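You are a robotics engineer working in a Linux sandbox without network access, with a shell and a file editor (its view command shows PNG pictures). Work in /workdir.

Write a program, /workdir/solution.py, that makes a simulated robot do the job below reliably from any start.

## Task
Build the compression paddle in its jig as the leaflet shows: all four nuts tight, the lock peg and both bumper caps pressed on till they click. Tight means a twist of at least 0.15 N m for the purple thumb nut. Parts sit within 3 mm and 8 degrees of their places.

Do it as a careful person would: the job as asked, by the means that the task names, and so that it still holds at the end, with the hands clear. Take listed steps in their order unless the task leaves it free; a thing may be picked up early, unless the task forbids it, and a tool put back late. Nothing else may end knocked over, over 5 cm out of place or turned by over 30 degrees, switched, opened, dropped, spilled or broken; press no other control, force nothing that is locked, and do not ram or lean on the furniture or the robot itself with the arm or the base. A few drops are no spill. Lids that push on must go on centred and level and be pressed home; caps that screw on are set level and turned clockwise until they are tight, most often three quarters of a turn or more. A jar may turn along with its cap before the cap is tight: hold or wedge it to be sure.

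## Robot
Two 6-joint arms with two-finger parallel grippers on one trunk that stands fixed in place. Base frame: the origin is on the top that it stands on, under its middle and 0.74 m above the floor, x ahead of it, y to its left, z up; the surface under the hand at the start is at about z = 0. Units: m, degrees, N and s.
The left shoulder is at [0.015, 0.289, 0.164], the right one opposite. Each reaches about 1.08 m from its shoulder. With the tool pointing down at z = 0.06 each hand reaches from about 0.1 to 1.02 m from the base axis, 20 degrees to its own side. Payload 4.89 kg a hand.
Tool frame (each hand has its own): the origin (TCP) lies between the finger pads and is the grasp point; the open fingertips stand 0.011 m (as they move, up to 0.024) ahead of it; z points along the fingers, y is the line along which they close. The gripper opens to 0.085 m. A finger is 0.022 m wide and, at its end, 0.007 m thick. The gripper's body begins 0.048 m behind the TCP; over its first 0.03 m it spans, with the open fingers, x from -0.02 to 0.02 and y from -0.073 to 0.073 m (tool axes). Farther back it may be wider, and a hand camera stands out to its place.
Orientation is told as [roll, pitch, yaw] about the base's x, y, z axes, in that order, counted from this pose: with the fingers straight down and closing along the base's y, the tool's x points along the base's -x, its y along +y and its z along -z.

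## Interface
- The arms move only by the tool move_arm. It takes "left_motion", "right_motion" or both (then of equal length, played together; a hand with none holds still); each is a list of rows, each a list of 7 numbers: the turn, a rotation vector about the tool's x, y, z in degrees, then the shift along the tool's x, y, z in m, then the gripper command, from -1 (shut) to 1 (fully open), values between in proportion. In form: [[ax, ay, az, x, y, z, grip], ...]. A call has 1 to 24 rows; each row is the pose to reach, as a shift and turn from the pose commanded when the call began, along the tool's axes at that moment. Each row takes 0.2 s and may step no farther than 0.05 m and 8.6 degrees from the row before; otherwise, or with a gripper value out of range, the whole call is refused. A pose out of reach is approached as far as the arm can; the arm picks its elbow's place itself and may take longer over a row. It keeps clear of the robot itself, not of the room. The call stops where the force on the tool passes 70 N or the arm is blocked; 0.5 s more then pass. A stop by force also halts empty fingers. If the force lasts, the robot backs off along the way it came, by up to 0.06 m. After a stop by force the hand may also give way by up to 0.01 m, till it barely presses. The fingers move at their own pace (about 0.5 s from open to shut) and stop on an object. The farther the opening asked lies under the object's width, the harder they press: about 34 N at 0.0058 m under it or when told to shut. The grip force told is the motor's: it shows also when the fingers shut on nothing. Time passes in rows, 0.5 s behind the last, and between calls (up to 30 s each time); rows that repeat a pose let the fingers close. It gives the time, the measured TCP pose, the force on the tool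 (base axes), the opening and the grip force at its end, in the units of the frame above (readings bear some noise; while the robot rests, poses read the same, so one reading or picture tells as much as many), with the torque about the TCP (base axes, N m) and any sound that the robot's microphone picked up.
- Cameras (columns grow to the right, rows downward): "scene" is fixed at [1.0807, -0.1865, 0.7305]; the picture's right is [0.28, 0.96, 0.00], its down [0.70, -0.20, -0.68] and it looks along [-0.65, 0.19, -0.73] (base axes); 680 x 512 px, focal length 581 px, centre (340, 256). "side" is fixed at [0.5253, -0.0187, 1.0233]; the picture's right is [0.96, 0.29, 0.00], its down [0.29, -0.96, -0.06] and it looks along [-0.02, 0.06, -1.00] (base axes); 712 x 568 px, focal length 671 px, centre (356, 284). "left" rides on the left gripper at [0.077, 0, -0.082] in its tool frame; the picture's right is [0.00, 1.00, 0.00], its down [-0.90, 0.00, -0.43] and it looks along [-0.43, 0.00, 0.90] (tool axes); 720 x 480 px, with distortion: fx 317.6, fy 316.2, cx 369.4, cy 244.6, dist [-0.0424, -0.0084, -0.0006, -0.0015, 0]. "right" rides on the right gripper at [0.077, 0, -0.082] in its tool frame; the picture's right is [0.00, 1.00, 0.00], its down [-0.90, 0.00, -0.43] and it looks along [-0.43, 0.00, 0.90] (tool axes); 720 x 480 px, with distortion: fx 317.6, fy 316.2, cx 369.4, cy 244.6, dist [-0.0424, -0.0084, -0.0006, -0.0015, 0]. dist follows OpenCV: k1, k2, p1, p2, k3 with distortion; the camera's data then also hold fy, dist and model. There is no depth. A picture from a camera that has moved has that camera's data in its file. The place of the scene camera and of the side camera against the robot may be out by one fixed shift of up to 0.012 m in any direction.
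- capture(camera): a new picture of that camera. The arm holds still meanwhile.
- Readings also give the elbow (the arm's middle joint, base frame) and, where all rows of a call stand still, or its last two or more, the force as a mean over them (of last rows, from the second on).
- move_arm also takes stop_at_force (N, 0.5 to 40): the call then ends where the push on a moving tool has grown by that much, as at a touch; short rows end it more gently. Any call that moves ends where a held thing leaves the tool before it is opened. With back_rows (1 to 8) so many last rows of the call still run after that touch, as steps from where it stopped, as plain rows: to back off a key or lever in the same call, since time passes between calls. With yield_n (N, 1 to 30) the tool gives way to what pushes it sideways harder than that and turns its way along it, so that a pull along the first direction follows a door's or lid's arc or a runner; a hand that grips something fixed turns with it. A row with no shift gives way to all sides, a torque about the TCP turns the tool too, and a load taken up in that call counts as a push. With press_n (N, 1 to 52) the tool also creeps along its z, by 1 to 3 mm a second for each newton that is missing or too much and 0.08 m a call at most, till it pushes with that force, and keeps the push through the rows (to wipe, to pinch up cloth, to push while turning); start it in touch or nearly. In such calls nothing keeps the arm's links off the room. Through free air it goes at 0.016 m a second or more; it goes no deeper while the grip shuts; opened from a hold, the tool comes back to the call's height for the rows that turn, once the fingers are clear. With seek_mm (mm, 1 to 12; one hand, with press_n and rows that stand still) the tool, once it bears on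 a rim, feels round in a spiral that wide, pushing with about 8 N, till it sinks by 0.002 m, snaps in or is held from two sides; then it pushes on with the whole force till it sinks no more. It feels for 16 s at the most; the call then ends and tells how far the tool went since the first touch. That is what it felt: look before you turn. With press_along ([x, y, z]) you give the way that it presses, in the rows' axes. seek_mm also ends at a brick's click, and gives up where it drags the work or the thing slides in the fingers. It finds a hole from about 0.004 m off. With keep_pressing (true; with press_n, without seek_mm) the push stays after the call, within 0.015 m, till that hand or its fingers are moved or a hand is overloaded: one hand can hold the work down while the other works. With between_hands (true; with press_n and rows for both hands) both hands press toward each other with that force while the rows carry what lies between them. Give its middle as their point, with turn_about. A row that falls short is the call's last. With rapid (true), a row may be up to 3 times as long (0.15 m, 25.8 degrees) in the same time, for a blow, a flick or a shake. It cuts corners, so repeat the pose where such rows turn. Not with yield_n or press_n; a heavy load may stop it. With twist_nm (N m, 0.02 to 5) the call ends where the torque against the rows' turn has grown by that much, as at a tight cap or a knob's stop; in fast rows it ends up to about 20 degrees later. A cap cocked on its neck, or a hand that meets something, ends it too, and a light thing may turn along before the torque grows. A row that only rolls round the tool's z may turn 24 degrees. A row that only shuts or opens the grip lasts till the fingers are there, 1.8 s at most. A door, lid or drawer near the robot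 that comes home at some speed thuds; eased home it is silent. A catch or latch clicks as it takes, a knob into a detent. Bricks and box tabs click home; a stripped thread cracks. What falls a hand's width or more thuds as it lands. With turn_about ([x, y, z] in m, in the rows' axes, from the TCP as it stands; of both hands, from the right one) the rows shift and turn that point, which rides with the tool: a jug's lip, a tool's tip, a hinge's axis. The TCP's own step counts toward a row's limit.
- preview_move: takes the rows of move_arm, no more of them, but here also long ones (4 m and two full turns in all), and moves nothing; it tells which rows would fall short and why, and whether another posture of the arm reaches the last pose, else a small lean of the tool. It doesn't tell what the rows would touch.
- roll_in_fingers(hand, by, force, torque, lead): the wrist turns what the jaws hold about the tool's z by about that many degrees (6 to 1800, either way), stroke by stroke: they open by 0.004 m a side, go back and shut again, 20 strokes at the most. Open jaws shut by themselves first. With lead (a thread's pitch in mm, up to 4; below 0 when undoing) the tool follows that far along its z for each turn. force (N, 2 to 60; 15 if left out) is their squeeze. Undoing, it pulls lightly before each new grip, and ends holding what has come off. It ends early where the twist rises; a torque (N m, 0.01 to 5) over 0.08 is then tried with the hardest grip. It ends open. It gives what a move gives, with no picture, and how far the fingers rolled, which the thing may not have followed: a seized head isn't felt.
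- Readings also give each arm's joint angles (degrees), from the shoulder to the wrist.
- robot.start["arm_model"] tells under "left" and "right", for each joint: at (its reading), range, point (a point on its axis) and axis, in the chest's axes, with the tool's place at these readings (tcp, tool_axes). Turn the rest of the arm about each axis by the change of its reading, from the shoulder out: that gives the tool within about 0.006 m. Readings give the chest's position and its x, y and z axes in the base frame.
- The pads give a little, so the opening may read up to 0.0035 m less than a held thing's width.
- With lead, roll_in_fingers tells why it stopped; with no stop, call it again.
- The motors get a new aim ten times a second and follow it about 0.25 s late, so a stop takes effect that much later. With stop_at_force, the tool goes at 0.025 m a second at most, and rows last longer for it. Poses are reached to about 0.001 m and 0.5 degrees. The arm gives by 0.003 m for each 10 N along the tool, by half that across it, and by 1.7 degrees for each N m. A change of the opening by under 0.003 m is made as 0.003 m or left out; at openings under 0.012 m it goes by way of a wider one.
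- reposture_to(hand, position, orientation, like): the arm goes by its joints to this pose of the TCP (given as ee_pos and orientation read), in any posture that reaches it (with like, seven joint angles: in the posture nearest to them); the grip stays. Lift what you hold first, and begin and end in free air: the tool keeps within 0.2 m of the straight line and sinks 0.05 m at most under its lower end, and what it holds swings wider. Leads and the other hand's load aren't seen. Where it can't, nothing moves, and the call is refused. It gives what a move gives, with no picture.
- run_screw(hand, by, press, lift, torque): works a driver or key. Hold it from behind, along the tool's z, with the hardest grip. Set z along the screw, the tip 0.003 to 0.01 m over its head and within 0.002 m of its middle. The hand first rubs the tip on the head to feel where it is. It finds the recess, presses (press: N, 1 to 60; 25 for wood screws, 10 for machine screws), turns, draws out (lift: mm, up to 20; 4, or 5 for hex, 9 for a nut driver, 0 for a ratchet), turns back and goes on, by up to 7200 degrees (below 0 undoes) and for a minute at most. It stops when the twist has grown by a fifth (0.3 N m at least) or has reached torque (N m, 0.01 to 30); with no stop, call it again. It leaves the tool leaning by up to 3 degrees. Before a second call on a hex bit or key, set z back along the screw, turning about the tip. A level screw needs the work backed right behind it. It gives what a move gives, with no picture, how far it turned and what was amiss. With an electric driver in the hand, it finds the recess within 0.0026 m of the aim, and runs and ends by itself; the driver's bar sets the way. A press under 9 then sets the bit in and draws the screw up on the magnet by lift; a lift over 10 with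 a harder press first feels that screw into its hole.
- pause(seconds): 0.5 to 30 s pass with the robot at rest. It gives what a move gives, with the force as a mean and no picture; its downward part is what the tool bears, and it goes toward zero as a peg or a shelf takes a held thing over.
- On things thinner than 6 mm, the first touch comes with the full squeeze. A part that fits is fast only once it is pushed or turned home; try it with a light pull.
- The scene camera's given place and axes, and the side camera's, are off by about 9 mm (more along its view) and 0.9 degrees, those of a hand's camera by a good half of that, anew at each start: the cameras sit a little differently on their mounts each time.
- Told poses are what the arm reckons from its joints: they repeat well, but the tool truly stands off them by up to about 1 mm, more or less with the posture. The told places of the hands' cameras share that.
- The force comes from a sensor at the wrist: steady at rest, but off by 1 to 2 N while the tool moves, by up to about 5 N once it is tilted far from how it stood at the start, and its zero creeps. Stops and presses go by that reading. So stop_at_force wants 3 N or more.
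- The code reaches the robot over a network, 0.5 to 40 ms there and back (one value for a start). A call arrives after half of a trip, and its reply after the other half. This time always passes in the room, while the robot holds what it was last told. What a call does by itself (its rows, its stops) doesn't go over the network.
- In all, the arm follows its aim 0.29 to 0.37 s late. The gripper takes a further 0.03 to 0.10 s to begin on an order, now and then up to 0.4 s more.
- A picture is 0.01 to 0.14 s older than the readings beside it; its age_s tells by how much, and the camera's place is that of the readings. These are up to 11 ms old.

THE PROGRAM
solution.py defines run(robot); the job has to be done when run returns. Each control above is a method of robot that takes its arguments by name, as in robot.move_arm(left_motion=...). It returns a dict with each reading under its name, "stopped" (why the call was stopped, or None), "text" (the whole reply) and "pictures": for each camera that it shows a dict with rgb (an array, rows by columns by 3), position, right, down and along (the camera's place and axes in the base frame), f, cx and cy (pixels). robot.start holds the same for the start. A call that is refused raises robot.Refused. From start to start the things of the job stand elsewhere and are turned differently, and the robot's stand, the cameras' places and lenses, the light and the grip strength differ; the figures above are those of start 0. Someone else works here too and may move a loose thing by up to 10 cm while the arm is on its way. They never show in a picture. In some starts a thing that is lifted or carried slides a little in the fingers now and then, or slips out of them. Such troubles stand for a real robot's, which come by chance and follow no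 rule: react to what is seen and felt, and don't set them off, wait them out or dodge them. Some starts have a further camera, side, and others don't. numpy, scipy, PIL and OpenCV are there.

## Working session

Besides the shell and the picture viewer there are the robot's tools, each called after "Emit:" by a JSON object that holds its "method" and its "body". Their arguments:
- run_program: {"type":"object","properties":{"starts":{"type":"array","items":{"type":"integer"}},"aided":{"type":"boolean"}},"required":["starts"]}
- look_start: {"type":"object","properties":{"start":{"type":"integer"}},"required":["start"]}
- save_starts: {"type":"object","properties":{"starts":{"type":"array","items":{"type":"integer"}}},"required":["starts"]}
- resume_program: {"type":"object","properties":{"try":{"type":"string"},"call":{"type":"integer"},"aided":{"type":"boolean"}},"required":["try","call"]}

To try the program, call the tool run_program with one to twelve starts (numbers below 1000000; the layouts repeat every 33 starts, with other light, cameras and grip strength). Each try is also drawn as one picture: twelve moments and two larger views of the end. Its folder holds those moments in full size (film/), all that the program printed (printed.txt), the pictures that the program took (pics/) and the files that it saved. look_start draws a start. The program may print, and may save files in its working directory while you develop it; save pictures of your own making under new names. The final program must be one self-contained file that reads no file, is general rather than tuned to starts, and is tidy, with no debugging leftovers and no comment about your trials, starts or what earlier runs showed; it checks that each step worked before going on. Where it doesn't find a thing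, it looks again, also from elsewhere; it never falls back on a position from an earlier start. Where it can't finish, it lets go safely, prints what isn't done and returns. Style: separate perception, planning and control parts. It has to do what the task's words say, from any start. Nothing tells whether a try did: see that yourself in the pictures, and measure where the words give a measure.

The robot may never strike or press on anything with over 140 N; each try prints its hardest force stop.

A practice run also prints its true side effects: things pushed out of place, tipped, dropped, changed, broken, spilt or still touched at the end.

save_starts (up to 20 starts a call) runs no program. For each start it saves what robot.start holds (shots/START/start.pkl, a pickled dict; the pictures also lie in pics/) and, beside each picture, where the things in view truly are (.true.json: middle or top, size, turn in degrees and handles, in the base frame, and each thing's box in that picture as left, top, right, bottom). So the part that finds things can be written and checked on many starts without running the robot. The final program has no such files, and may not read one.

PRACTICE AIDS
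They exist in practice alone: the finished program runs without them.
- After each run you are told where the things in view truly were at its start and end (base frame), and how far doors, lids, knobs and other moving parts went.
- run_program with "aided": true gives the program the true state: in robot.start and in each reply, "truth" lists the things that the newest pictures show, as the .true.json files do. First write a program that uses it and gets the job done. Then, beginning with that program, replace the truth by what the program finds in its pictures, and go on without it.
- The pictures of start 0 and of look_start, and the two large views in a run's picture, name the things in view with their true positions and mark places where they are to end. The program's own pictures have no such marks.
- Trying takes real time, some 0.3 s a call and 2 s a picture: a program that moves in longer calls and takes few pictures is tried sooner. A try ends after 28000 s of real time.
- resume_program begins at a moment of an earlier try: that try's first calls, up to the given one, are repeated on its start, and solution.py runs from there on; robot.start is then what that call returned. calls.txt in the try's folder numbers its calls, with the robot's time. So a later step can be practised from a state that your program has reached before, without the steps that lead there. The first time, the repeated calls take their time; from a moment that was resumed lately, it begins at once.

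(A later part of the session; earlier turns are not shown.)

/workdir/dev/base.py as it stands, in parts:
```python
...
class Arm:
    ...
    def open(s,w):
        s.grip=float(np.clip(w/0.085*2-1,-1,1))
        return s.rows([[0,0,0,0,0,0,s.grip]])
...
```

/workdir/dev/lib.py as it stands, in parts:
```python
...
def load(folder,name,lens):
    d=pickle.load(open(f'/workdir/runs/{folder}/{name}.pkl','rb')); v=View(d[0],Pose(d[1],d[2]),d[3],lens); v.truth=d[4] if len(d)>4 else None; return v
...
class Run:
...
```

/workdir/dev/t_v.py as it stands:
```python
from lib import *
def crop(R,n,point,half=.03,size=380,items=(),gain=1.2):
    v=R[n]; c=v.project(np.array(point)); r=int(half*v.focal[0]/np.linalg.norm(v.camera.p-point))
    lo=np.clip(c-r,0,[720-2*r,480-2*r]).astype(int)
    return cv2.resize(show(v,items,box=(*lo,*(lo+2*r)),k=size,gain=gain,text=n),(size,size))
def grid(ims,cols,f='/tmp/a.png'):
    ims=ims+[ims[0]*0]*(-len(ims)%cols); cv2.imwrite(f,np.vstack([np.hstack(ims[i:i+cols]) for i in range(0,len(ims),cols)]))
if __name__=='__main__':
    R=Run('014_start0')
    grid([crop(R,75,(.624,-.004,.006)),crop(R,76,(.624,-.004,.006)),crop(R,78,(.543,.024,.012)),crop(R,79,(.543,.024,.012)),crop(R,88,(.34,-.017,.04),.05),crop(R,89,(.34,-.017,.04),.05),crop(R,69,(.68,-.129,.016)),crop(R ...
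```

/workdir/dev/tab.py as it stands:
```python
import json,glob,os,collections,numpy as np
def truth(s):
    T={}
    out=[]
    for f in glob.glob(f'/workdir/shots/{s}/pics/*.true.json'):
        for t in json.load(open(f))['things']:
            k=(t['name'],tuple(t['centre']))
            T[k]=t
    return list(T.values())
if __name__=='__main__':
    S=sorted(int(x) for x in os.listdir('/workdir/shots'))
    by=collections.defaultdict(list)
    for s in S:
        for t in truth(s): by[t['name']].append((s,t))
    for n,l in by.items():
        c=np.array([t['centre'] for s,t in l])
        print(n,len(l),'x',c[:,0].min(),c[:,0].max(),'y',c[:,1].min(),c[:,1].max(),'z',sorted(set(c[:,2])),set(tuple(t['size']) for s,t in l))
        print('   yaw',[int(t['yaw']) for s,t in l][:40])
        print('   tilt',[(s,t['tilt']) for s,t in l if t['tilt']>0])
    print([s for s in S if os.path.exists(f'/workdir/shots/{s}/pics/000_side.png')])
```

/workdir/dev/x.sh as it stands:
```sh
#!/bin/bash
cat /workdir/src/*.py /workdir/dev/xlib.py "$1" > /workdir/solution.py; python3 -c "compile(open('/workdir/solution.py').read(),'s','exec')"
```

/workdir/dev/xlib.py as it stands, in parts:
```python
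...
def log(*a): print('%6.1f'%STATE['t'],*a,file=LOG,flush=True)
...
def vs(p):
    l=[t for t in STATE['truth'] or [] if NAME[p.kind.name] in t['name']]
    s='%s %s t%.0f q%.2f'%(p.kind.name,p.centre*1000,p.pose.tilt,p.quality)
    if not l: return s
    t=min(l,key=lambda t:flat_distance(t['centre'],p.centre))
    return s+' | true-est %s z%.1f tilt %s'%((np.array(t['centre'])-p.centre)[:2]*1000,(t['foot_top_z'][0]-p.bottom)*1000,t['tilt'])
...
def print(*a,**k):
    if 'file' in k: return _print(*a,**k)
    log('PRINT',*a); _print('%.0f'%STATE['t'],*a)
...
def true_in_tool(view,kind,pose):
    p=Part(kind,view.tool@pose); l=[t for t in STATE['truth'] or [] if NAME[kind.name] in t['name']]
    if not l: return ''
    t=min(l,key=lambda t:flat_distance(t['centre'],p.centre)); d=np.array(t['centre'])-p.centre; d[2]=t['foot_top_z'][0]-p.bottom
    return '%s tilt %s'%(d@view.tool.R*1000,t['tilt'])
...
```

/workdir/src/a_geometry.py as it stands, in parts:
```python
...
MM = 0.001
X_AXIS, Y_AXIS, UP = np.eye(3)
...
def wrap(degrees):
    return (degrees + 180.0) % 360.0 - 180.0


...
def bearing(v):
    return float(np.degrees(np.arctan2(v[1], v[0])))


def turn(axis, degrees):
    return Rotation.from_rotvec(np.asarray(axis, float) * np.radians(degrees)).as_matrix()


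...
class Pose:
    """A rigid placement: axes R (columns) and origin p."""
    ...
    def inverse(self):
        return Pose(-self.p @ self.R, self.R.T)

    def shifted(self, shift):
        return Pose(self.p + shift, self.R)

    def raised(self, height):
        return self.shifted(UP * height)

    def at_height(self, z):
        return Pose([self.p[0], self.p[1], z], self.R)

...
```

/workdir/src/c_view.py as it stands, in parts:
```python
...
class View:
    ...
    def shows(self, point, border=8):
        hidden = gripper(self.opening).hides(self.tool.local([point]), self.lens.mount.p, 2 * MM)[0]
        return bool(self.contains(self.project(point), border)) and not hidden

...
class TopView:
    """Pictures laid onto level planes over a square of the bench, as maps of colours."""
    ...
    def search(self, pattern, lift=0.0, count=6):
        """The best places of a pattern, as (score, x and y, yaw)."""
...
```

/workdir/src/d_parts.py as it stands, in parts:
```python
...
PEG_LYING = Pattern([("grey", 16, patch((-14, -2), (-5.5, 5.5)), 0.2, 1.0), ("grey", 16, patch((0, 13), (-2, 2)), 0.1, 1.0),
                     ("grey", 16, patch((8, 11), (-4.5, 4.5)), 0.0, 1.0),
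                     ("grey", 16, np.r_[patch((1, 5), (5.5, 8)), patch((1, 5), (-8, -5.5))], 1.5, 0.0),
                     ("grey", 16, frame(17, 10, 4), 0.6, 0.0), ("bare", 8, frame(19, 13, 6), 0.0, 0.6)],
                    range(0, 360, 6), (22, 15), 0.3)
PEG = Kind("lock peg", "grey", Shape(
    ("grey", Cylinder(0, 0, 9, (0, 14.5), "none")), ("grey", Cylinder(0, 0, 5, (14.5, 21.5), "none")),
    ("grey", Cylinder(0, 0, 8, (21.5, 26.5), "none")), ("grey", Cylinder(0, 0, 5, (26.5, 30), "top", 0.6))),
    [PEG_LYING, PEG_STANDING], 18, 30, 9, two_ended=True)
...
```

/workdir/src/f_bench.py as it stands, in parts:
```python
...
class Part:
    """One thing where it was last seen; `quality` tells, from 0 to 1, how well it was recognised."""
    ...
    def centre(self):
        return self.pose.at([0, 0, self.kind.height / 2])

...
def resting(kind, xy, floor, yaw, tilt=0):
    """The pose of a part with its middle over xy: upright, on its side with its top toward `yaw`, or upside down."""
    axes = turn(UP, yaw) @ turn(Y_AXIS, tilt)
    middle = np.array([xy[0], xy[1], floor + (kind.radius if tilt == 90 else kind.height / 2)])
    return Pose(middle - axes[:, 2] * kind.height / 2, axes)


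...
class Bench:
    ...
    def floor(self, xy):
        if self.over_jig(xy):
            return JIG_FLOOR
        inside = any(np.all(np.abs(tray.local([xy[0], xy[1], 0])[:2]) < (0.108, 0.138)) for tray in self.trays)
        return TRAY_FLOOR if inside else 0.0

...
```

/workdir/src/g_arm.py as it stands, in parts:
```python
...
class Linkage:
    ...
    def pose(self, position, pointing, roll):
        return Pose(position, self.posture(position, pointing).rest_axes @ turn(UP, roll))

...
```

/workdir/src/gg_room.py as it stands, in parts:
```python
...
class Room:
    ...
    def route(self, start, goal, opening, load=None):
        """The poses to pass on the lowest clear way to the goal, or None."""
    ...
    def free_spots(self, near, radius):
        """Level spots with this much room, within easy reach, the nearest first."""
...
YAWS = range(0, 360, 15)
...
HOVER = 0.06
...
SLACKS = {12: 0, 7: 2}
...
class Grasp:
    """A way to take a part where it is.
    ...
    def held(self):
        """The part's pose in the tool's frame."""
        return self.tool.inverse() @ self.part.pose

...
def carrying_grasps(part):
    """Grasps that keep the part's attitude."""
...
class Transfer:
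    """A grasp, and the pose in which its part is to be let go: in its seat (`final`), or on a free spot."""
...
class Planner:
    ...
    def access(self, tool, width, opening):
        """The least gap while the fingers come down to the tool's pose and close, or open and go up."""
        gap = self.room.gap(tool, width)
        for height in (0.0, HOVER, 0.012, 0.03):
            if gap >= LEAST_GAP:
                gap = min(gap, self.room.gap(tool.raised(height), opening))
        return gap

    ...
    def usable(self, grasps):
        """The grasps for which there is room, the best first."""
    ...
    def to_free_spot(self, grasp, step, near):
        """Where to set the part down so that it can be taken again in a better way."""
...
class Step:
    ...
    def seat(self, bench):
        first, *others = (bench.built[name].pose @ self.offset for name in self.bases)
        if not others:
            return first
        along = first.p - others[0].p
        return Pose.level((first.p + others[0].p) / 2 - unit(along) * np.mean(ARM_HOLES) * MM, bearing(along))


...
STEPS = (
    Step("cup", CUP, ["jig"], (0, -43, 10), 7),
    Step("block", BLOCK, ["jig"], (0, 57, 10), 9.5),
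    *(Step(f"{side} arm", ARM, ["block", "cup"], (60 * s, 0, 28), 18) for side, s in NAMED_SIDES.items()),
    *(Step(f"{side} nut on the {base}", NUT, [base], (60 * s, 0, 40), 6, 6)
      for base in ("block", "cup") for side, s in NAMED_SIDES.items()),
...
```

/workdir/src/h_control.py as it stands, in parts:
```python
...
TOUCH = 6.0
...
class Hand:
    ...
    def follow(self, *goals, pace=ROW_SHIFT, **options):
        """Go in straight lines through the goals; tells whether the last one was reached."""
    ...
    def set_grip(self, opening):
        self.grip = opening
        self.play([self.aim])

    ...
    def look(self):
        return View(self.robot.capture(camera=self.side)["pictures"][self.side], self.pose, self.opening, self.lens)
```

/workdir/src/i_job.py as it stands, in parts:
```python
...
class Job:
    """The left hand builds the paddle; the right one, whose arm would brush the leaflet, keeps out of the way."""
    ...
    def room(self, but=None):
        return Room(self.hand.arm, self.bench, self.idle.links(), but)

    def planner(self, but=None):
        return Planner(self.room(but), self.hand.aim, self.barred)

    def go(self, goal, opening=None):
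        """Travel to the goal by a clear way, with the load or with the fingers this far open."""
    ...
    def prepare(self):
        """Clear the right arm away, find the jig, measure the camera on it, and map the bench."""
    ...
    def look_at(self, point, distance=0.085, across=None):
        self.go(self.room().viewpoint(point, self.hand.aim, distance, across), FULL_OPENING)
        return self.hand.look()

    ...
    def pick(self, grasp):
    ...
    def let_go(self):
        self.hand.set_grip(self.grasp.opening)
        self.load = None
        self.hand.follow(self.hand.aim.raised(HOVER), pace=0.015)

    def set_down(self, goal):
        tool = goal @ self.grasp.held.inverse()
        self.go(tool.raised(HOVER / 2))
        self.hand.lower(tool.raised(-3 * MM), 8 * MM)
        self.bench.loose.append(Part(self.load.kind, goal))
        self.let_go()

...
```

View /workdir/start0/pics/000_scene.png

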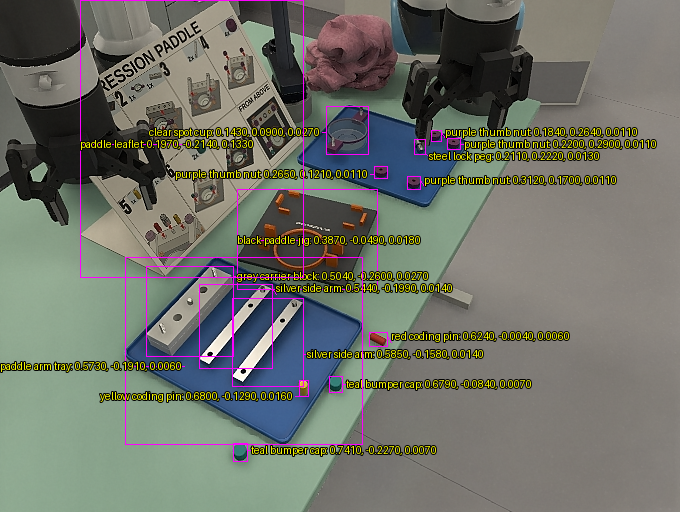

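```bash
cd /workdir && python3 -c "
import json
d=json.load(open('shots/0/pics/000_side.true.json'))
for t in d['things']: print({k:v for k,v in t.items() if k not in('box',)})
"; grep -E "STEP|PRINT" runs/014_start0/log.txt
```

```text
{'name': 'black paddle jig', 'centre': [0.387, -0.049, 0.018], 'size': [0.19, 0.186, 0.035], 'yaw': 56.0, 'tilt': 0, 'foot_top_z': [0.0, 0.035]}
{'name': 'grey carrier block', 'centre': [0.504, -0.26, 0.027], 'size': [0.15, 0.04, 0.046], 'yaw': 135.0, 'tilt': 0, 'foot_top_z': [0.004, 0.051]}
{'name': 'clear spot cup', 'centre': [0.143, 0.09, 0.027], 'size': [0.142, 0.08, 0.046], 'yaw': 136.0, 'tilt': 0, 'foot_top_z': [0.004, 0.051]}
{'name': 'silver side arm', 'centre': [0.544, -0.199, 0.014], 'size': [0.018, 0.158, 0.02], 'yaw': -135.0, 'tilt': 0, 'foot_top_z': [0.004, 0.024]}
{'name': 'red coding pin', 'centre': [0.624, -0.004, 0.006], 'size': [0.012, 0.012, 0.024], 'yaw': 132.0, 'tilt': 90, 'foot_top_z': [-0.002, 0.014]}
{'name': 'silver side arm', 'centre': [0.585, -0.158, 0.014], 'size': [0.018, 0.158, 0.02], 'yaw': -135.0, 'tilt': 0, 'foot_top_z': [0.004, 0.024]}
{'name': 'yellow coding pin', 'centre': [0.68, -0.129, 0.016], 'size': [0.012, 0.012, 0.024], 'yaw': 143.0, 'tilt': 0, 'foot_top_z': [0.004, 0.028]}
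{'name': 'purple thumb nut', 'centre': [0.265, 0.121, 0.011], 'size': [0.024, 0.024, 0.014], 'yaw': 136.0, 'tilt': 0, 'foot_top_z': [0.004, 0.018]}
{'name': 'purple thumb nut', 'centre': [0.184, 0.264, 0.011], 'size': [0.024, 0.024, 0.014], 'yaw': -35.0, 'tilt': 0, 'foot_top_z': [0.004, 0.018]}
{'name': 'purple thumb nut', 'centre': [0.312, 0.17, 0.011], 'size': [0.024, 0.024, 0.014], 'yaw': 136.0, 'tilt': 0, 'foot_top_z': [0.004, 0.018]}
{'name': 'purple thumb nut', 'centre': [0.22, 0.29, 0.011], 'size': [0.024, 0.024, 0.014], 'yaw': -110.0, 'tilt': 0, 'foot_top_z': [0.004, 0.018]}
{'name': 'teal bumper cap', 'centre': [0.741, -0.227, 0.007], 'size': [0.017, 0.017, 0.014], 'yaw': -81.0, 'tilt': 0, 'foot_top_z': [0.0, 0.014]}
{'name': 'teal bumper cap', 'centre': [0.679, -0.084, 0.007], 'size': [0.017, 0.017, 0.014], 'yaw': 128.0, 'tilt': 0, 'foot_top_z': [0.0, 0.014]}
{'name': 'steel lock peg', 'centre': [0.211, 0.222, 0.013], 'size': [0.018, 0.018, 0.03], 'yaw': -10.0, 'tilt': 94, 'foot_top_z': [0.003, 0.023]}
{'name': 'paddle arm tray', 'centre': [0.573, -0.191, 0.006], 'size': [0.22, 0.28, 0.012], 'yaw': 135.0, 'tilt': 0, 'foot_top_z': [0.0, 0.012]}
{'name': 'paddle leaflet', 'centre': [0.197, -0.214, 0.133], 'size': [0.42, 0.193, 0.265], 'yaw': 134.0, 'tilt': 0, 'foot_top_z': [0.0, 0.265]}
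  39.2 STEP cup loose 13 call 25
  87.2 STEP block loose 12 call 44
 118.8 STEP left arm loose 11 call 63
 152.6 STEP right arm loose 10 call 82
 211.7 STEP left nut on the block loose 9 call 115
 399.7 STEP right nut on the block loose 8 call 137
 585.2 STEP left nut on the cup loose 7 call 159
 785.0 STEP right nut on the cup loose 6 call 195
 998.8 STEP yellow pin loose 5 call 231
1027.0 STEP red pin loose 4 call 250
1084.0 PRINT red pin: the part does not go in
1121.7 STEP lock peg loose 3 call 312
1207.0 PRINT lock peg: the arm did not get there
1207.0 PRINT not done: lock peg
```

```bash
cd /workdir/dev && python3 - <<'E'
from tab import *
for s in range(33):
    T=truth(s); o=[]
    for t in T:
        if 'peg' in t['name']: o.append('peg %s z%.0f'%(t['centre'][:2],t['centre'][2]*1000))
        elif t['tilt']>20: o.append('LYING '+t['name'])
    print(s,o,sorted(set(t['name'] for t in T if not any(k in t['name'] for k in('peg','nut','cap','pin','arm','cup','block','jig','leaflet')))))
E
grep -n "peg" ../runs/015_start*/log.txt | cut -c1-220 | head -30
```

```text
0 ['LYING red coding pin', 'peg [0.211, 0.222] z13'] []
1 ['peg [0.06, 0.135] z13'] []
2 ['peg [0.15, 0.153] z13'] []
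3 ['peg [0.201, 0.245] z13'] []
4 ['peg [0.183, 0.139] z13'] []
5 ['peg [0.156, 0.232] z13'] []
6 ['peg [0.184, 0.269] z13'] []
7 ['peg [0.351, 0.249] z9'] []
8 ['peg [0.286, 0.262] z13'] []
9 ['peg [0.277, 0.262] z9'] []
10 ['peg [0.265, 0.224] z13'] []
11 ['peg [0.262, 0.28] z13'] []
12 ['peg [0.152, 0.127] z13'] []
13 ['peg [0.063, 0.126] z13'] []
14 ['peg [0.203, 0.27] z13'] []
15 ['peg [0.164, 0.199] z13'] []
16 ['peg [0.227, 0.22] z13'] []
17 ['peg [0.187, 0.257] z13'] []
18 ['peg [0.201, 0.237] z13'] []
19 ['peg [0.21, 0.219] z13'] []
20 ['peg [0.151, 0.216] z13'] []
21 ['peg [0.064, 0.121] z13'] []
22 ['peg [0.265, 0.168] z13'] []
23 ['peg [0.169, 0.115] z13'] []
24 ['peg [0.201, 0.093] z13'] []
25 ['peg [0.265, 0.232] z13'] []
26 ['peg [0.237, 0.277] z13'] []
27 ['peg [0.253, 0.174] z13'] []
28 ['peg [0.185, 0.198] z13'] []
29 ['peg [0.285, 0.188] z13'] []
30 ['peg [0.215, 0.153] z13'] []
31 ['peg [0.191, 0.202] z13'] []
32 ['peg [0.176, 0.185] z13'] []
```

```bash
cd /workdir && cat > dev/e11.py <<'E'

VAR=[(-30,-13.5,7),(-30,-17.5,3),(-30,-15.5,7),(-30,-11.5,7),(-30,-13.5,3),(-20,-13.0,7),(-30,-17.5,7),(-30,-13.5,7)]
def true_peg(job):
    t=[t for t in STATE['truth'] if 'peg' in t['name']]
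    return t[0] if t else None
def _run(robot):
    job=Job(robot); job.prepare(); step=[s for s in STEPS if s.kind is PEG][0]; hand=job.hand; B=job.bench
    for st in STEPS[:2]: B.built[st.name]=Part(st.kind,st.seat(B))
    t=[t for s in SHOTS for t in s['truth'] if 'peg' in t['name']][0]; at=np.array(t['centre'])
    log('survey peg',[vs(p) for p in B.loose if p.kind is PEG],'true',at)
    n=0
    for i in range(11):
        try:
            if n>=len(VAR): break
            tilt,shift,under=VAR[n]
            B.loose=[p for p in B.loose if p.kind is not PEG]
            first=job.look_at(at); t=true_peg(job); at=np.array(t['centre'])
            if i%2==0: job.look_at(at,across=first.tool)
            top=TopView([first],at,.05,1.5*MM); f=top.search(PEG_LYING,2*MM,1)
            log('true',t['centre'],t['yaw'],t['tilt'],'found',f)
            if not f or t['tilt']<60: continue
            seen=Part(PEG,resting(PEG,f[0][1],B.floor(at),f[0][2],90)); B.loose.append(seen)
            pl=job.planner(seen); tr=None
            gs=[Grasp(seen,cost,bearing(-seen.pose.R[:,2]),tilt,1.5,15+shift,PEG.width,slack,90) for slack,cost in SLACKS.items()]
            for g in pl.usable(gs):
                spots=list(islice(pl.room.free_spots(at,.035),12)); tr=None
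                for spot in spots:
                    for spin in sorted(YAWS,key=lambda y:abs(wrap(y))):
                        turned=Part(PEG,Pose(R=turn(UP,spin)@turn(g.tool.R[:,1],90)@seen.pose.R))
                        rested=Part(PEG,turned.pose.shifted(np.r_[spot-turned.centre[:2],B.floor(spot)-turned.bottom+max(0,shift+16)*MM]))
                        tool=rested.pose@g.held.inverse()
                        if pl.access(tool,g.width,g.opening)>3*MM and pl.room.route(g.tool.raised(HOVER),tool.raised(HOVER/2),g.width,Part(PEG,g.held)): tr=Transfer(g,rested.pose); break
                    if tr: break
                if tr: break
            if tr is None:
                for g in islice(pl.usable([g for g in carrying_grasps(seen) if g.height<3]),6):
                    if tr:=pl.to_free_spot(g,step,seen.centre): break
                log('RELOCATE'); job.pick(tr.grasp); hand.look(); job.set_down(tr.goal); at=Part(PEG,tr.goal).centre; continue
            n+=1; log('TRIAL',VAR[n-1]); g=tr.grasp
            job.go(g.tool.raised(HOVER),g.opening); hand.look(); hand.follow(g.tool,pace=.005,stop_at_force=TOUCH); hand.set_grip(g.width-under*MM)
            log('closed w%.1f g%.0f'%(hand.opening*1000,hand.squeeze)); B.loose.remove(seen); job.grasp,job.load=g,Part(PEG,g.held)
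            v=hand.look(); log('in tool',true_in_tool(v,PEG,g.held)); hand.follow(g.tool.raised(HOVER),pace=.015); log('lifted w%.1f g%.0f'%(hand.opening*1000,hand.squeeze))
            job.go((tr.goal@g.held.inverse()).raised(HOVER/2)); v=hand.look(); log('turned w%.1f g%.0f'%(hand.opening*1000,hand.squeeze),'in tool',true_in_tool(v,PEG,g.held))
            if n<len(VAR):
                job.go(g.tool.raised(HOVER/2)); hand.follow(g.tool.raised(.5*MM),pace=.005,stop_at_force=TOUCH); job.let_go()
            else:
                job.set_down(tr.goal); at=Part(PEG,tr.goal).centre; first=job.look_at(at); job.look_at(at,across=first.tool); log('stood',true_peg(job))
        except Setback as e:
            log('SETBACK',e); job.load=None; hand.set_grip(.04); hand.follow(hand.aim.at_height(max(.11,hand.aim.p[2])))
            job.look_at(at,.17); t=true_peg(job); at=np.array(t['centre']) if t else at
E
dev/x.sh dev/e11.py
```

```text
(no output)
```

Emit:
{"method": "run_program", "body": {"starts": [9,7,21], "aided": true}}

```text
start 9: the program ran to its end; ended at 281 s after 180 calls; force stops 0; side effects: none; picture: runs/019_start9/film.png
truly, at the start (base frame, m): black paddle jig middle [0.354, -0.056, 0.018], turned 135.0 degrees; grey carrier block middle [0.497, -0.314, 0.027], turned 132.0 degrees; clear spot cup middle [0.118, 0.054, 0.027], turned 135.0 degrees; silver side arm middle [0.541, -0.255, 0.014], turned -138.0 degrees; red coding pin middle [0.482, 0.027, 0.012], turned 23.0 degrees; silver side arm middle [0.584, -0.216, 0.014], turned -138.0 degrees; yellow coding pin middle [0.444, 0.037, 0.012], turned -69.0 degrees; purple thumb nut middle [0.24, 0.082, 0.011], turned 135.0 degrees; purple thumb nut middle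 [0.129, 0.182, 0.011], turned 49.0 degrees; purple thumb nut middle [0.289, 0.13, 0.011], turned 135.0 degrees; purple thumb nut middle [0.218, 0.209, 0.011], turned -158.0 degrees; teal bumper cap middle [0.706, -0.209, 0.011], turned -173.0 degrees; teal bumper cap middle [0.583, -0.129, 0.011], turned -163.0 degrees; steel lock peg middle [0.277, 0.262, 0.009], turned 119.0 degrees; paddle leaflet middle [0.172, -0.255, 0.133], turned 135.0 degrees; paddle arm tray middle [0.57, -0.248, 0.006], turned 132.0 degrees
truly, at the end (base frame, m): black paddle jig middle [0.354, -0.056, 0.018], turned 135.0 degrees; grey carrier block middle [0.497, -0.314, 0.027], turned 132.0 degrees; clear spot cup middle [0.118, 0.054, 0.027], turned 135.0 degrees; silver side arm middle [0.541, -0.255, 0.014], turned -138.0 degrees; red coding pin middle [0.482, 0.027, 0.012], turned 23.0 degrees; silver side arm middle [0.584, -0.216, 0.014], turned -138.0 degrees; yellow coding pin middle [0.444, 0.037, 0.012], turned -69.0 degrees; purple thumb nut middle [0.24, 0.082, 0.011], turned 135.0 degrees; purple thumb nut middle [0.129, 0.182, 0.011], turned 49.0 degrees; purple thumb nut middle [0.289, 0.13, 0.011], turned 135.0 degrees; purple thumb nut middle [0.218, 0.209, 0.011], turned -158.0 degrees; teal bumper cap middle [0.706, -0.209, 0.011], turned -173.0 degrees; teal bumper cap middle [0.583, -0.129, 0.011], turned -163.0 degrees; steel lock peg middle [0.185, 0.136, 0.013], turned 89.0 degrees; paddle cup tray middle [0.176, 0.111, 0.006], turned 135.0 degrees; pink patient top middle [-0.149, 0.138, 0.044], its own corners (two of the hem, then the upper outer ends) [[-0.221, 0.199, 0.004], [-0.128, 0.144, 0.002], [-0.297, 0.104, 0.012], [-0.155, 0.23, 0.001]], the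 middle of its top edge [-0.093, 0.037, 0.004], 12% lying open

start 7: the program ran to its end; ended at 281 s after 151 calls; force stops 0; side effects: none; picture: runs/019_start7/film.png
truly, at the start (base frame, m): black paddle jig middle [0.389, -0.021, 0.018], turned 135.0 degrees; grey carrier block middle [0.503, -0.26, 0.027], turned 135.0 degrees; clear spot cup middle [0.128, 0.131, 0.027], turned 156.0 degrees; silver side arm middle [0.544, -0.199, 0.014], turned -135.0 degrees; red coding pin middle [0.477, 0.073, 0.012], turned -72.0 degrees; silver side arm middle [0.585, -0.158, 0.014], turned -135.0 degrees; yellow coding pin middle [0.595, -0.088, 0.016], turned -6.0 degrees; purple thumb nut middle [0.273, 0.12, 0.011], turned 131.0 degrees; purple thumb nut middle [0.246, 0.279, 0.011], turned -12.0 degrees; purple thumb nut middle [0.324, 0.165, 0.011], turned 131.0 degrees; purple thumb nut middle [0.301, 0.24, 0.011], turned -70.0 degrees; teal bumper cap middle [0.709, -0.315, 0.007], turned -142.0 degrees; teal bumper cap middle [0.459, 0.147, 0.007], turned -66.0 degrees; steel lock peg middle [0.351, 0.249, 0.009], turned 122.0 degrees; paddle arm tray middle [0.573, -0.191, 0.006], turned 135.0 degrees; paddle leaflet middle [0.22, -0.237, 0.133], turned 134.0 degrees
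truly, at the end (base frame, m): black paddle jig middle [0.389, -0.021, 0.018], turned 135.0 degrees; grey carrier block middle [0.503, -0.26, 0.027], turned 135.0 degrees; clear spot cup middle [0.128, 0.131, 0.027], turned 156.0 degrees; silver side arm middle [0.544, -0.199, 0.014], turned -135.0 degrees; red coding pin middle [0.477, 0.073, 0.012], turned -72.0 degrees; silver side arm middle [0.585, -0.158, 0.014], turned -135.0 degrees; yellow coding pin middle [0.595, -0.088, 0.016], turned -6.0 degrees; purple thumb nut middle [0.273, 0.12, 0.011], turned 131.0 degrees; purple thumb nut middle [0.246, 0.279, 0.011], turned -12.0 degrees; purple thumb nut middle [0.324, 0.165, 0.011], turned 131.0 degrees; purple thumb nut middle [0.301, 0.24, 0.011], turned -70.0 degrees; teal bumper cap middle [0.709, -0.315, 0.007], turned -142.0 degrees; teal bumper cap middle [0.459, 0.147, 0.007], turned -66.0 degrees; steel lock peg middle [0.246, 0.182, 0.019], turned -100.0 degrees; paddle cup tray middle [0.211, 0.153, 0.006], turned 131.0 degrees; pink patient top middle [-0.114, 0.174, 0.044], its own corners (two of the hem, then the upper outer ends) [[-0.186, 0.234, 0.004], [-0.093, 0.18, 0.002], [-0.262, 0.139, 0.012], [-0.12, 0.265, 0.001]], the middle of its top edge [-0.058, 0.073, 0.004], 12% lying open

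start 21: the program crashed; ended at 67 s after 29 calls; force stops 0; side effects: none; picture: runs/019_start21/film.png
truly, at the start (base frame, m): black paddle jig middle [0.347, -0.08, 0.018], turned -50.0 degrees; grey carrier block middle [0.46, -0.31, 0.027], turned 134.0 degrees; clear spot cup middle [0.13, 0.05, 0.027], turned 133.0 degrees; silver side arm middle [0.501, -0.25, 0.014], turned -136.0 degrees; red coding pin middle [0.467, -0.015, 0.012], turned 17.0 degrees; silver side arm middle [0.543, -0.21, 0.014], turned -136.0 degrees; yellow coding pin middle [0.627, -0.171, 0.016], turned -104.0 degrees; purple thumb nut middle [0.253, 0.075, 0.011], turned 133.0 degrees; purple thumb nut middle [0.221, 0.241, 0.011], turned 63.0 degrees; purple thumb nut middle [0.303, 0.121, 0.011], turned 133.0 degrees; purple thumb nut middle [0.139, 0.161, 0.011], turned -23.0 degrees; teal bumper cap middle [0.722, -0.293, 0.007], turned 8.0 degrees; teal bumper cap middle [0.677, -0.14, 0.007], turned -173.0 degrees; steel lock peg middle [0.064, 0.121, 0.013], turned -136.0 degrees; paddle leaflet middle [0.174, -0.259, 0.133], turned 134.0 degrees; paddle arm tray middle [0.531, -0.243, 0.006], turned 134.0 degrees
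truly, at the end (base frame, m): black paddle jig middle [0.347, -0.08, 0.018], turned -50.0 degrees; grey carrier block middle [0.46, -0.31, 0.027], turned 134.0 degrees; clear spot cup middle [0.13, 0.05, 0.027], turned 133.0 degrees; silver side arm middle [0.501, -0.25, 0.014], turned -136.0 degrees; red coding pin middle [0.467, -0.015, 0.012], turned 17.0 degrees; silver side arm middle [0.543, -0.21, 0.014], turned -136.0 degrees; yellow coding pin middle [0.627, -0.171, 0.016], turned -104.0 degrees; purple thumb nut middle [0.253, 0.075, 0.011], turned 133.0 degrees; purple thumb nut middle [0.221, 0.241, 0.011], turned 63.0 degrees; purple thumb nut middle [0.303, 0.121, 0.011], turned 133.0 degrees; purple thumb nut middle [0.139, 0.161, 0.011], turned -23.0 degrees; teal bumper cap middle [0.722, -0.293, 0.007], turned 8.0 degrees; teal bumper cap middle [0.677, -0.14, 0.007], turned -173.0 degrees; steel lock peg middle [0.064, 0.121, 0.013], turned -136.0 degrees; paddle cup tray middle [0.19, 0.106, 0.006], turned 133.0 degrees; pink patient top middle [-0.149, 0.138, 0.044], its own corners (two of the hem, then the upper outer ends) [[-0.221, 0.199, 0.004], [-0.128, 0.145, 0.002], [-0.297, 0.104, 0.012], [-0.155, 0.23, 0.001]], the middle of its top edge [-0.093, 0.037, 0.004], 12% lying open
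Traceback (most recent call last):
  File "solution.py", line 1922, in run
    try: _run(Counting(robot))
         ~~~~^^^^^^^^^^^^^^^^^
  File "solution.py", line 1961, in _run
    log('RELOCATE'); job.pick(tr.grasp); hand.look(); job.set_down(tr.goal); at=Part(PEG,tr.goal).centre; continue
                              ^^^^^^^^
AttributeError: 'NoneType' object has no attribute 'grasp'
```

```bash
cd /workdir; for s in 9 7 21; do echo == $s; grep -vE "look|guarded|TOUCH" runs/019_start$s/log.txt | cut -c1-190 | head -70; done
```

```text
== 9
  40.0 calibrated share 0.96 n2852 views 12 mount [ 0.1 -3.4 -2.9]
  40.0 prepared ['cup', 'bloc', 'side', 'side', 'nut', 'nut', 'nut', 'nut', 'cap', 'cap', 'red ', 'yell', 'lock']
  40.0 survey peg ['lock peg [-16.5 384.6  15. ] t0 q0.54 | true-est [ 293.5 -122.6] z-3.0 tilt 94'] true [0.3 0.3 0. ]
  64.2 true [0.277, 0.262, 0.009] 119.0 94 found [(0.5795890092849731, array([0.3, 0.3]), 192.0)]
  64.2 RELOCATE
  64.2  pick lock peg [278. 263.   9.] t90 q1.00 | true-est [-1. -1.] z-3.1 tilt 94 yaw12 tilt0 h2.0 s4.0 open30 tip0 roll-18
  72.8   in hand: d [-0.9  0.  -0.6] ang 0.2 share 0.29 n15 TRUE in tool [ 2.2 -0.3  3.2] tilt 94
  74.5  held w17.7 g18
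  74.5  set_down at [199.7 139.6  12.9] tilt 90
  80.2   lowered, off goal [-0.  -0.1  3.2] F [-0.5 -0.2  0.8]
  84.0 true [0.183, 0.135, 0.013] 123.0 94 found [(0.8520607352256775, array([0.2, 0.1]), 192.0)]
  84.0 RELOCATE
  84.0  pick lock peg [182.5 136.   13. ] t90 q1.00 | true-est [ 0.5 -1. ] z-3.1 tilt 94 yaw12 tilt0 h2.0 s0.0 open30 tip0 roll-53
  90.4   in hand: d [0. 0. 0.] ang 0.0 share 0.00 n0 TRUE in tool [-0.  -1.3  3.1] tilt 94
  92.1  held w17.7 g20
  92.1  set_down at [199.7 139.6  12.9] tilt 90
  97.2   lowered, off goal [ 0.  -0.4  2.8] F [-0.3  0.4  0.8]
 104.9 true [0.185, 0.135, 0.013] 123.0 94 found [(0.8603538870811462, array([0.2, 0.1]), 192.0)]
 104.9 RELOCATE
 104.9  pick lock peg [184.5 136.   13. ] t90 q1.00 | true-est [ 0.5 -1. ] z-3.1 tilt 94 yaw12 tilt0 h2.0 s0.0 open30 tip0 roll-53
 113.1   in hand: d [-0.  0.  0.] ang 0.0 share 0.00 n0 TRUE in tool [ 0.  -0.6  3.6] tilt 94
 114.8    ~ left [184.3 136.3  90. ] F [-0.1  0.6 -0.6] M [-8. -3.  0.] w10.8 g0 stopped in row 5 (left hand): the held thing left the tool; the commanded pose is now the measured one
 114.8  held w10.8 g0
 114.8  set_down at [199.7 139.6  12.9] tilt 90
 116.1 SETBACK the part left the fingers
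 121.4 true [0.196, 0.162, 0.013] 54.0 94 found [(0.8843741416931152, array([0.2, 0.2]), 150.0)]
 121.4 RELOCATE
 121.4  pick lock peg [195.5 161.5  13. ] t90 q1.00 | true-est [0.5 0.5] z-4.1 tilt 94 yaw330 tilt0 h2.0 s0.0 open30 tip0 roll-5
 128.8   in hand: d [0. 0. 0.] ang 0.0 share 0.00 n0 TRUE in tool [0.6 0.2 3.9] tilt 94
 130.7  held w18.0 g19
 130.7  set_down at [200.  136.5  12.9] tilt 90
 136.2   lowered, off goal [ 0.4 -0.3  2.8] F [-0.2  0.4  0.8]
 143.9 true [0.184, 0.134, 0.013] 85.0 94 found [(0.8296459913253784, array([0.2, 0.1]), 180.0)]
 143.9 RELOCATE
 143.9  pick lock peg [185. 135.  13.] t90 q1.00 | true-est [-1. -1.] z-3.1 tilt 94 yaw360 tilt0 h2.0 s0.0 open30 tip0 roll-41
 152.3   in hand: d [-0.  0.  0.] ang 0.0 share 0.00 n0 TRUE in tool [ 0.7 -0.7  3. ] tilt 93
 154.2  held w17.7 g19
 154.2  set_down at [200.  136.5  12.9] tilt 90
 159.1   lowered, off goal [ 0.  -0.3  3. ] F [-0.1  0.8  0.7]
 163.0 true [0.185, 0.137, 0.013] 88.0 94 found [(0.8309499025344849, array([0.2, 0.1]), 180.0)]
 163.0 RELOCATE
 163.0  pick lock peg [184.5 136.5  13. ] t90 q1.00 | true-est [0.5 0.5] z-4.1 tilt 94 yaw360 tilt0 h2.0 s0.0 open30 tip0 roll-41
 169.3   in hand: d [0. 0. 0.] ang 0.0 share 0.00 n0 TRUE in tool [ 0.5 -0.5  3.6] tilt 94
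 171.1  held w17.7 g18
 171.1  set_down at [200.  136.5  12.9] tilt 90
 175.7   lowered, off goal [-0.1 -0.1  3.5] F [-0.2  0.3  0.3]
 183.4 true [0.185, 0.136, 0.013] 89.0 94 found [(0.8012123107910156, array([0.2, 0.1]), 180.0)]
 183.4 RELOCATE
 183.4  pick lock peg [184.5 135.5  13. ] t90 q1.00 | true-est [0.5 0.5] z-3.1 tilt 94 yaw360 tilt0 h2.0 s0.0 open30 tip0 roll-41
 191.8   in hand: d [-0. -0. -0.] ang 0.0 share 0.00 n0 TRUE in tool [ 0.9 -0.7  3. ] tilt 94
 193.5  held w17.7 g18
 193.5  set_down at [200.  136.5  12.9] tilt 90
 198.4   lowered, off goal [-0.2 -0.3  3. ] F [0.  0.7 0.4]
 202.9 true [0.184, 0.136, 0.013] 89.0 94 found [(0.843180239200592, array([0.2, 0.1]), 180.0)]
 202.9 RELOCATE
 202.9  pick lock peg [185.  135.5  13. ] t90 q1.00 | true-est [-1.   0.5] z-3.1 tilt 94 yaw360 tilt0 h2.0 s0.0 open30 tip0 roll-41
 209.3   in hand: d [0. 0. 0.] ang 0.0 share 0.00 n0 TRUE in tool [ 0.9 -0.2  3.3] tilt 94
 211.0  held w17.7 g19
 211.0  set_down at [200.  136.5  12.9] tilt 90
 215.7   lowered, off goal [0.  0.  3.2] F [ 0.  -0.1  0.4]
 223.4 true [0.184, 0.136, 0.013] 89.0 94 found [(0.8101603984832764, array([0.2, 0.1]), 180.0)]
 223.4 RELOCATE
 223.4  pick lock peg [183.5 137.   13. ] t90 q1.00 | true-est [ 0.5 -1. ] z-3.1 tilt 94 yaw360 tilt0 h2.0 s0.0 open30 tip0 roll-41
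 231.8   in hand: d [ 0. -0.  0.] ang 0.0 share 0.00 n0 TRUE in tool [-0.4 -0.8  3.5] tilt 94
 233.6  held w17.7 g19
 233.6  set_down at [200.  136.5  12.9] tilt 90
 238.2   lowered, off goal [0.4 0.  3.2] F [0.  0.6 0.2]
 242.7 true [0.185, 0.136, 0.013] 89.0 94 found [(0.794450581073761, array([0.2, 0.1]), 180.0)]
 242.7 RELOCATE
 242.7  pick lock peg [186. 137.  13.] t90 q1.00 | true-est [-1. -1.] z-3.1 tilt 94 yaw360 tilt0 h2.0 s0.0 open30 tip0 roll-40
== 7
  41.9 calibrated share 0.95 n2935 views 12 mount [-0.4 -3.1 -3.5]
  41.9 prepared ['cup', 'bloc', 'side', 'side', 'nut', 'nut', 'nut', 'nut', 'cap', 'cap', 'red ', 'yell', 'lock']
  41.9 survey peg ['lock peg [-14.1 384.1  15. ] t0 q0.54 | true-est [ 365.1 -135.1] z-3.0 tilt 94'] true [0.4 0.2 0. ]
  65.6 true [0.351, 0.249, 0.009] 122.0 94 found [(0.8359605073928833, array([0.4, 0.2]), 48.0)]
  65.6 TRIAL (-30, -13.5, 7)
  73.8 closed w17.7 g26
  73.8 in tool [ 0.6 -0.   3.7] tilt 94
  75.6 lifted w17.7 g26
  79.7 turned w17.7 g26 in tool [-1.9 -0.7  1.3] tilt 4
  91.1 true [0.351, 0.249, 0.009] 119.0 94 found [(0.8487719297409058, array([0.4, 0.2]), 48.0)]
  91.1 TRIAL (-30, -17.5, 3)
  98.1 closed w17.7 g17
  98.1 in tool [0.3 0.1 2.5] tilt 94
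 100.0 lifted w17.7 g17
 104.2 turned w17.7 g17 in tool [-2.5  0.   1.2] tilt 4
 118.7 true [0.352, 0.248, 0.009] 102.0 94 found [(0.8517932295799255, array([0.4, 0.2]), 48.0)]
 118.7 TRIAL (-30, -15.5, 7)
 126.9 closed w18.0 g26
 126.9 in tool [-0.1 -0.4  2.5] tilt 94
 128.7 lifted w18.0 g26
 132.8 turned w18.0 g26 in tool [-2.3  0.   0.8] tilt 4
 143.9 true [0.349, 0.25, 0.009] 130.0 94 found [(0.8327357172966003, array([0.3, 0.2]), 48.0)]
 143.9 TRIAL (-30, -11.5, 7)
 151.3 closed w18.0 g26
 151.3 in tool [1.7 0.1 4.3] tilt 94
 153.1 lifted w18.0 g26
 157.2 turned w18.0 g26 in tool [-0.9 -0.5  1.4] tilt 4
 171.5 true [0.35, 0.249, 0.009] 131.0 94 found [(0.8281609416007996, array([0.4, 0.2]), 48.0)]
 171.5 TRIAL (-30, -13.5, 3)
 179.2 closed w18.0 g17
 179.2 in tool [ 0.6 -0.3  4.5] tilt 94
 181.0 lifted w18.0 g17
 185.1 turned w18.0 g17 in tool [-2.5 -0.6  1.5] tilt 5
 196.2 true [0.35, 0.249, 0.009] 132.0 94 found [(0.8129906058311462, array([0.4, 0.2]), 48.0)]
 196.2 TRIAL (-20, -13.0, 7)
 203.7 closed w18.0 g26
 203.7 in tool [-0.  -0.1  4.1] tilt 94
 205.6 lifted w18.0 g26
 210.8 turned w18.0 g26 in tool [-2.2 -0.1  0.8] tilt 5
 227.9 true [0.35, 0.248, 0.009] 132.0 94 found [(0.8550654649734497, array([0.4, 0.2]), 48.0)]
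 227.9 TRIAL (-30, -17.5, 7)
 236.1 closed w17.7 g26
 236.1 in tool [0.9 0.2 4.4] tilt 94
 237.8 lifted w17.7 g26
 242.0 turned w17.7 g26 in tool [-2.4  0.1  1.6] tilt 5
 253.3 true [0.35, 0.248, 0.009] 132.0 94 found [(0.8259206414222717, array([0.4, 0.2]), 48.0)]
 253.3 TRIAL (-30, -13.5, 7)
 260.7 closed w18.0 g26
 260.7 in tool [ 0.9 -0.6  4.3] tilt 94
 262.4 lifted w18.0 g26
 266.6 turned w18.0 g26 in tool [-1.6  0.   1.7] tilt 5
 266.6  set_down at [245.  182.7   6.5] tilt 0
 271.6   lowered, off goal [ 0.2 -0.2  1.9] F [-0.7  1.   1. ]
 280.6 stood {'name': 'steel lock peg', 'centre': [0.246, 0.182, 0.019], 'size': [0.018, 0.018, 0.03], 'yaw': -100.0, 'tilt': 0, 'foot_top_z': [0.004, 0.034]}
== 21
  41.4 calibrated share 0.97 n2725 views 12 mount [-0.1 -1.3  4.6]
  41.4 prepared ['cup', 'bloc', 'side', 'side', 'nut', 'nut', 'nut', 'nut', 'cap', 'cap', 'red ', 'yell', 'lock']
  41.4 survey peg ['lock peg [ 64. 120.  13.] t90 q0.53 | true-est [-0.  1.] z-1.1 tilt 94'] true [0.1 0.1 0. ]
  67.0 true [0.064, 0.121, 0.013] -136.0 94 found [(0.7867281436920166, array([0.1, 0.1]), 228.0)]
  67.0 RELOCATE
  67.0 Traceback (most recent call last):
  File "solution.py", line 1922, in run
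    try: _run(Counting(robot))
         ~~~~^^^^^^^^^^^^^^^^^
  File "solution.py", line 1961, in _run
                              ^^^^^^^^
AttributeError: 'NoneType' object has no attribute 'grasp'
```

```bash
cd /workdir && for r in 014_start1 014_start5 014_start7 015_start1 015_start5 015_start7; do echo == $r; grep -E "pick lock|left the|held w|SETBACK|PRINT" runs/$r/log.txt | grep -A2 "pick lock" | cut -c1-170 | head -24; done; grep -c "held w" runs/01[2-4]*/log.txt; sed -n 30,60p runs/019_start9/log.txt | grep -E "~|held"|cut -c1-250
```

```text
== 014_start1
1059.6  pick lock peg [ 60.4 137.6  13. ] t90 q0.73 | true-est [ 0.6 -0.6] z-3.1 tilt 94 yaw156 tilt-30 h1.5 s-2.5 open30 tip90 roll159
1067.8    ~ left [ 68.8 134.1  87.5] F [0.3 0.5 0.8] M [-8. -6.  3.] w11.2 g0 stopped in row 4 (left hand): the held thing left the tool; the commanded pose is now the me
1067.8  held w11.2 g0
== 014_start5
1035.1  pick lock peg [158.5 231.2  13. ] t90 q0.82 | true-est [-0.5 -0.2] z-3.1 tilt 94 yaw330 tilt30 h2.0 s4.0 open42 tip0 roll3
1041.4    ~ left [167.5 226.4  90.9] F [-0.2  0.8  0.3] M [-12. -13.  -3.] w21.3 g0 stopped in row 5 (left hand): the held thing left the tool; the commanded pose is now 
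1041.4  held w21.3 g0
--
1062.1  pick lock peg [157.3 232.2  13. ] t90 q0.82 | true-est [ 0.7 -0.2] z-3.1 tilt 94 yaw330 tilt15 h9.5 s0.0 open42 tip0 roll5
1068.9    ~ left [159.8 230.6  69. ] F [-0.6 -0.4 -0.3] M [  4. -14.  -7.] w23.7 g0 stopped in row 3 (left hand): the held thing left the tool; the commanded pose is now 
1068.9  held w23.7 g0
--
1085.0  pick lock peg [157.1 232.7  13. ] t90 q0.77 | true-est [1.9 0.3] z-3.1 tilt 94 yaw336 tilt15 h9.5 s0.0 open42 tip0 roll1
1093.4  held w30.3 g24
1107.2  pick lock peg [196.1 148.3  13. ] t90 q0.81 | true-est [0.9 0.7] z-2.1 tilt 94 yaw-120 tilt-30 h1.5 s-2.5 open30 tip90 roll116
1115.4    ~ left [200.5 156.1  92.1] F [ 0.7 -0.3 -0.5] M [ 0.  6. -4.] w10.8 g0 stopped in row 5 (left hand): the held thing left the tool; the commanded pose is now the
1115.4  held w10.8 g0
== 014_start7
== 015_start1
== 015_start5
== 015_start7
runs/012_start0/log.txt:6
runs/012_start1/log.txt:0
runs/012_start5/log.txt:0
runs/013_start0/log.txt:3
runs/013_start1/log.txt:0
runs/013_start4/log.txt:3
runs/013_start5/log.txt:3
runs/014_start0/log.txt:18
runs/014_start1/log.txt:12
runs/014_start5/log.txt:15
runs/014_start7/log.txt:9
  92.1  held w17.7 g20
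  97.2    ~ left [185.  136.1  29.8] F [-0.3  0.4  0.8] M [-6. -6.  1.] w17.7 g19 stopped in row 6 (left hand): TOUCH
 114.8    ~ left [184.3 136.3  90. ] F [-0.1  0.6 -0.6] M [-8. -3.  0.] w10.8 g0 stopped in row 5 (left hand): the held thing left the tool; the commanded pose is now the measured one
 114.8  held w10.8 g0
```

```bash
cd /workdir/dev && python3 - <<'E'
from t_v import *
ims=[]
for f in ('019_start7','019_start9','019_start21'):
    R=Run(f); k=0
    for n in range(len(R.S)):
        t=[t for t in R.S[n]['truth'] if 'peg' in t['name']]
        if not t or R.S[n]['opening']<.025: continue
        if f=='019_start7' and not(n<17 or n>len(R.S)-3): continue
        if f=='019_start9' and n>16: continue
        v=R[n]
        if not v.shows(np.array(t[0]['centre'])): continue
        im=crop(R,n,t[0]['centre'],.028,230,gain=1.1); cv2.putText(im,f[4:],(60,14),0,.45,(0,255,255)); ims.append(im)
print(len(ims)); grid(ims[:28],7)
E
```

```text
23
```

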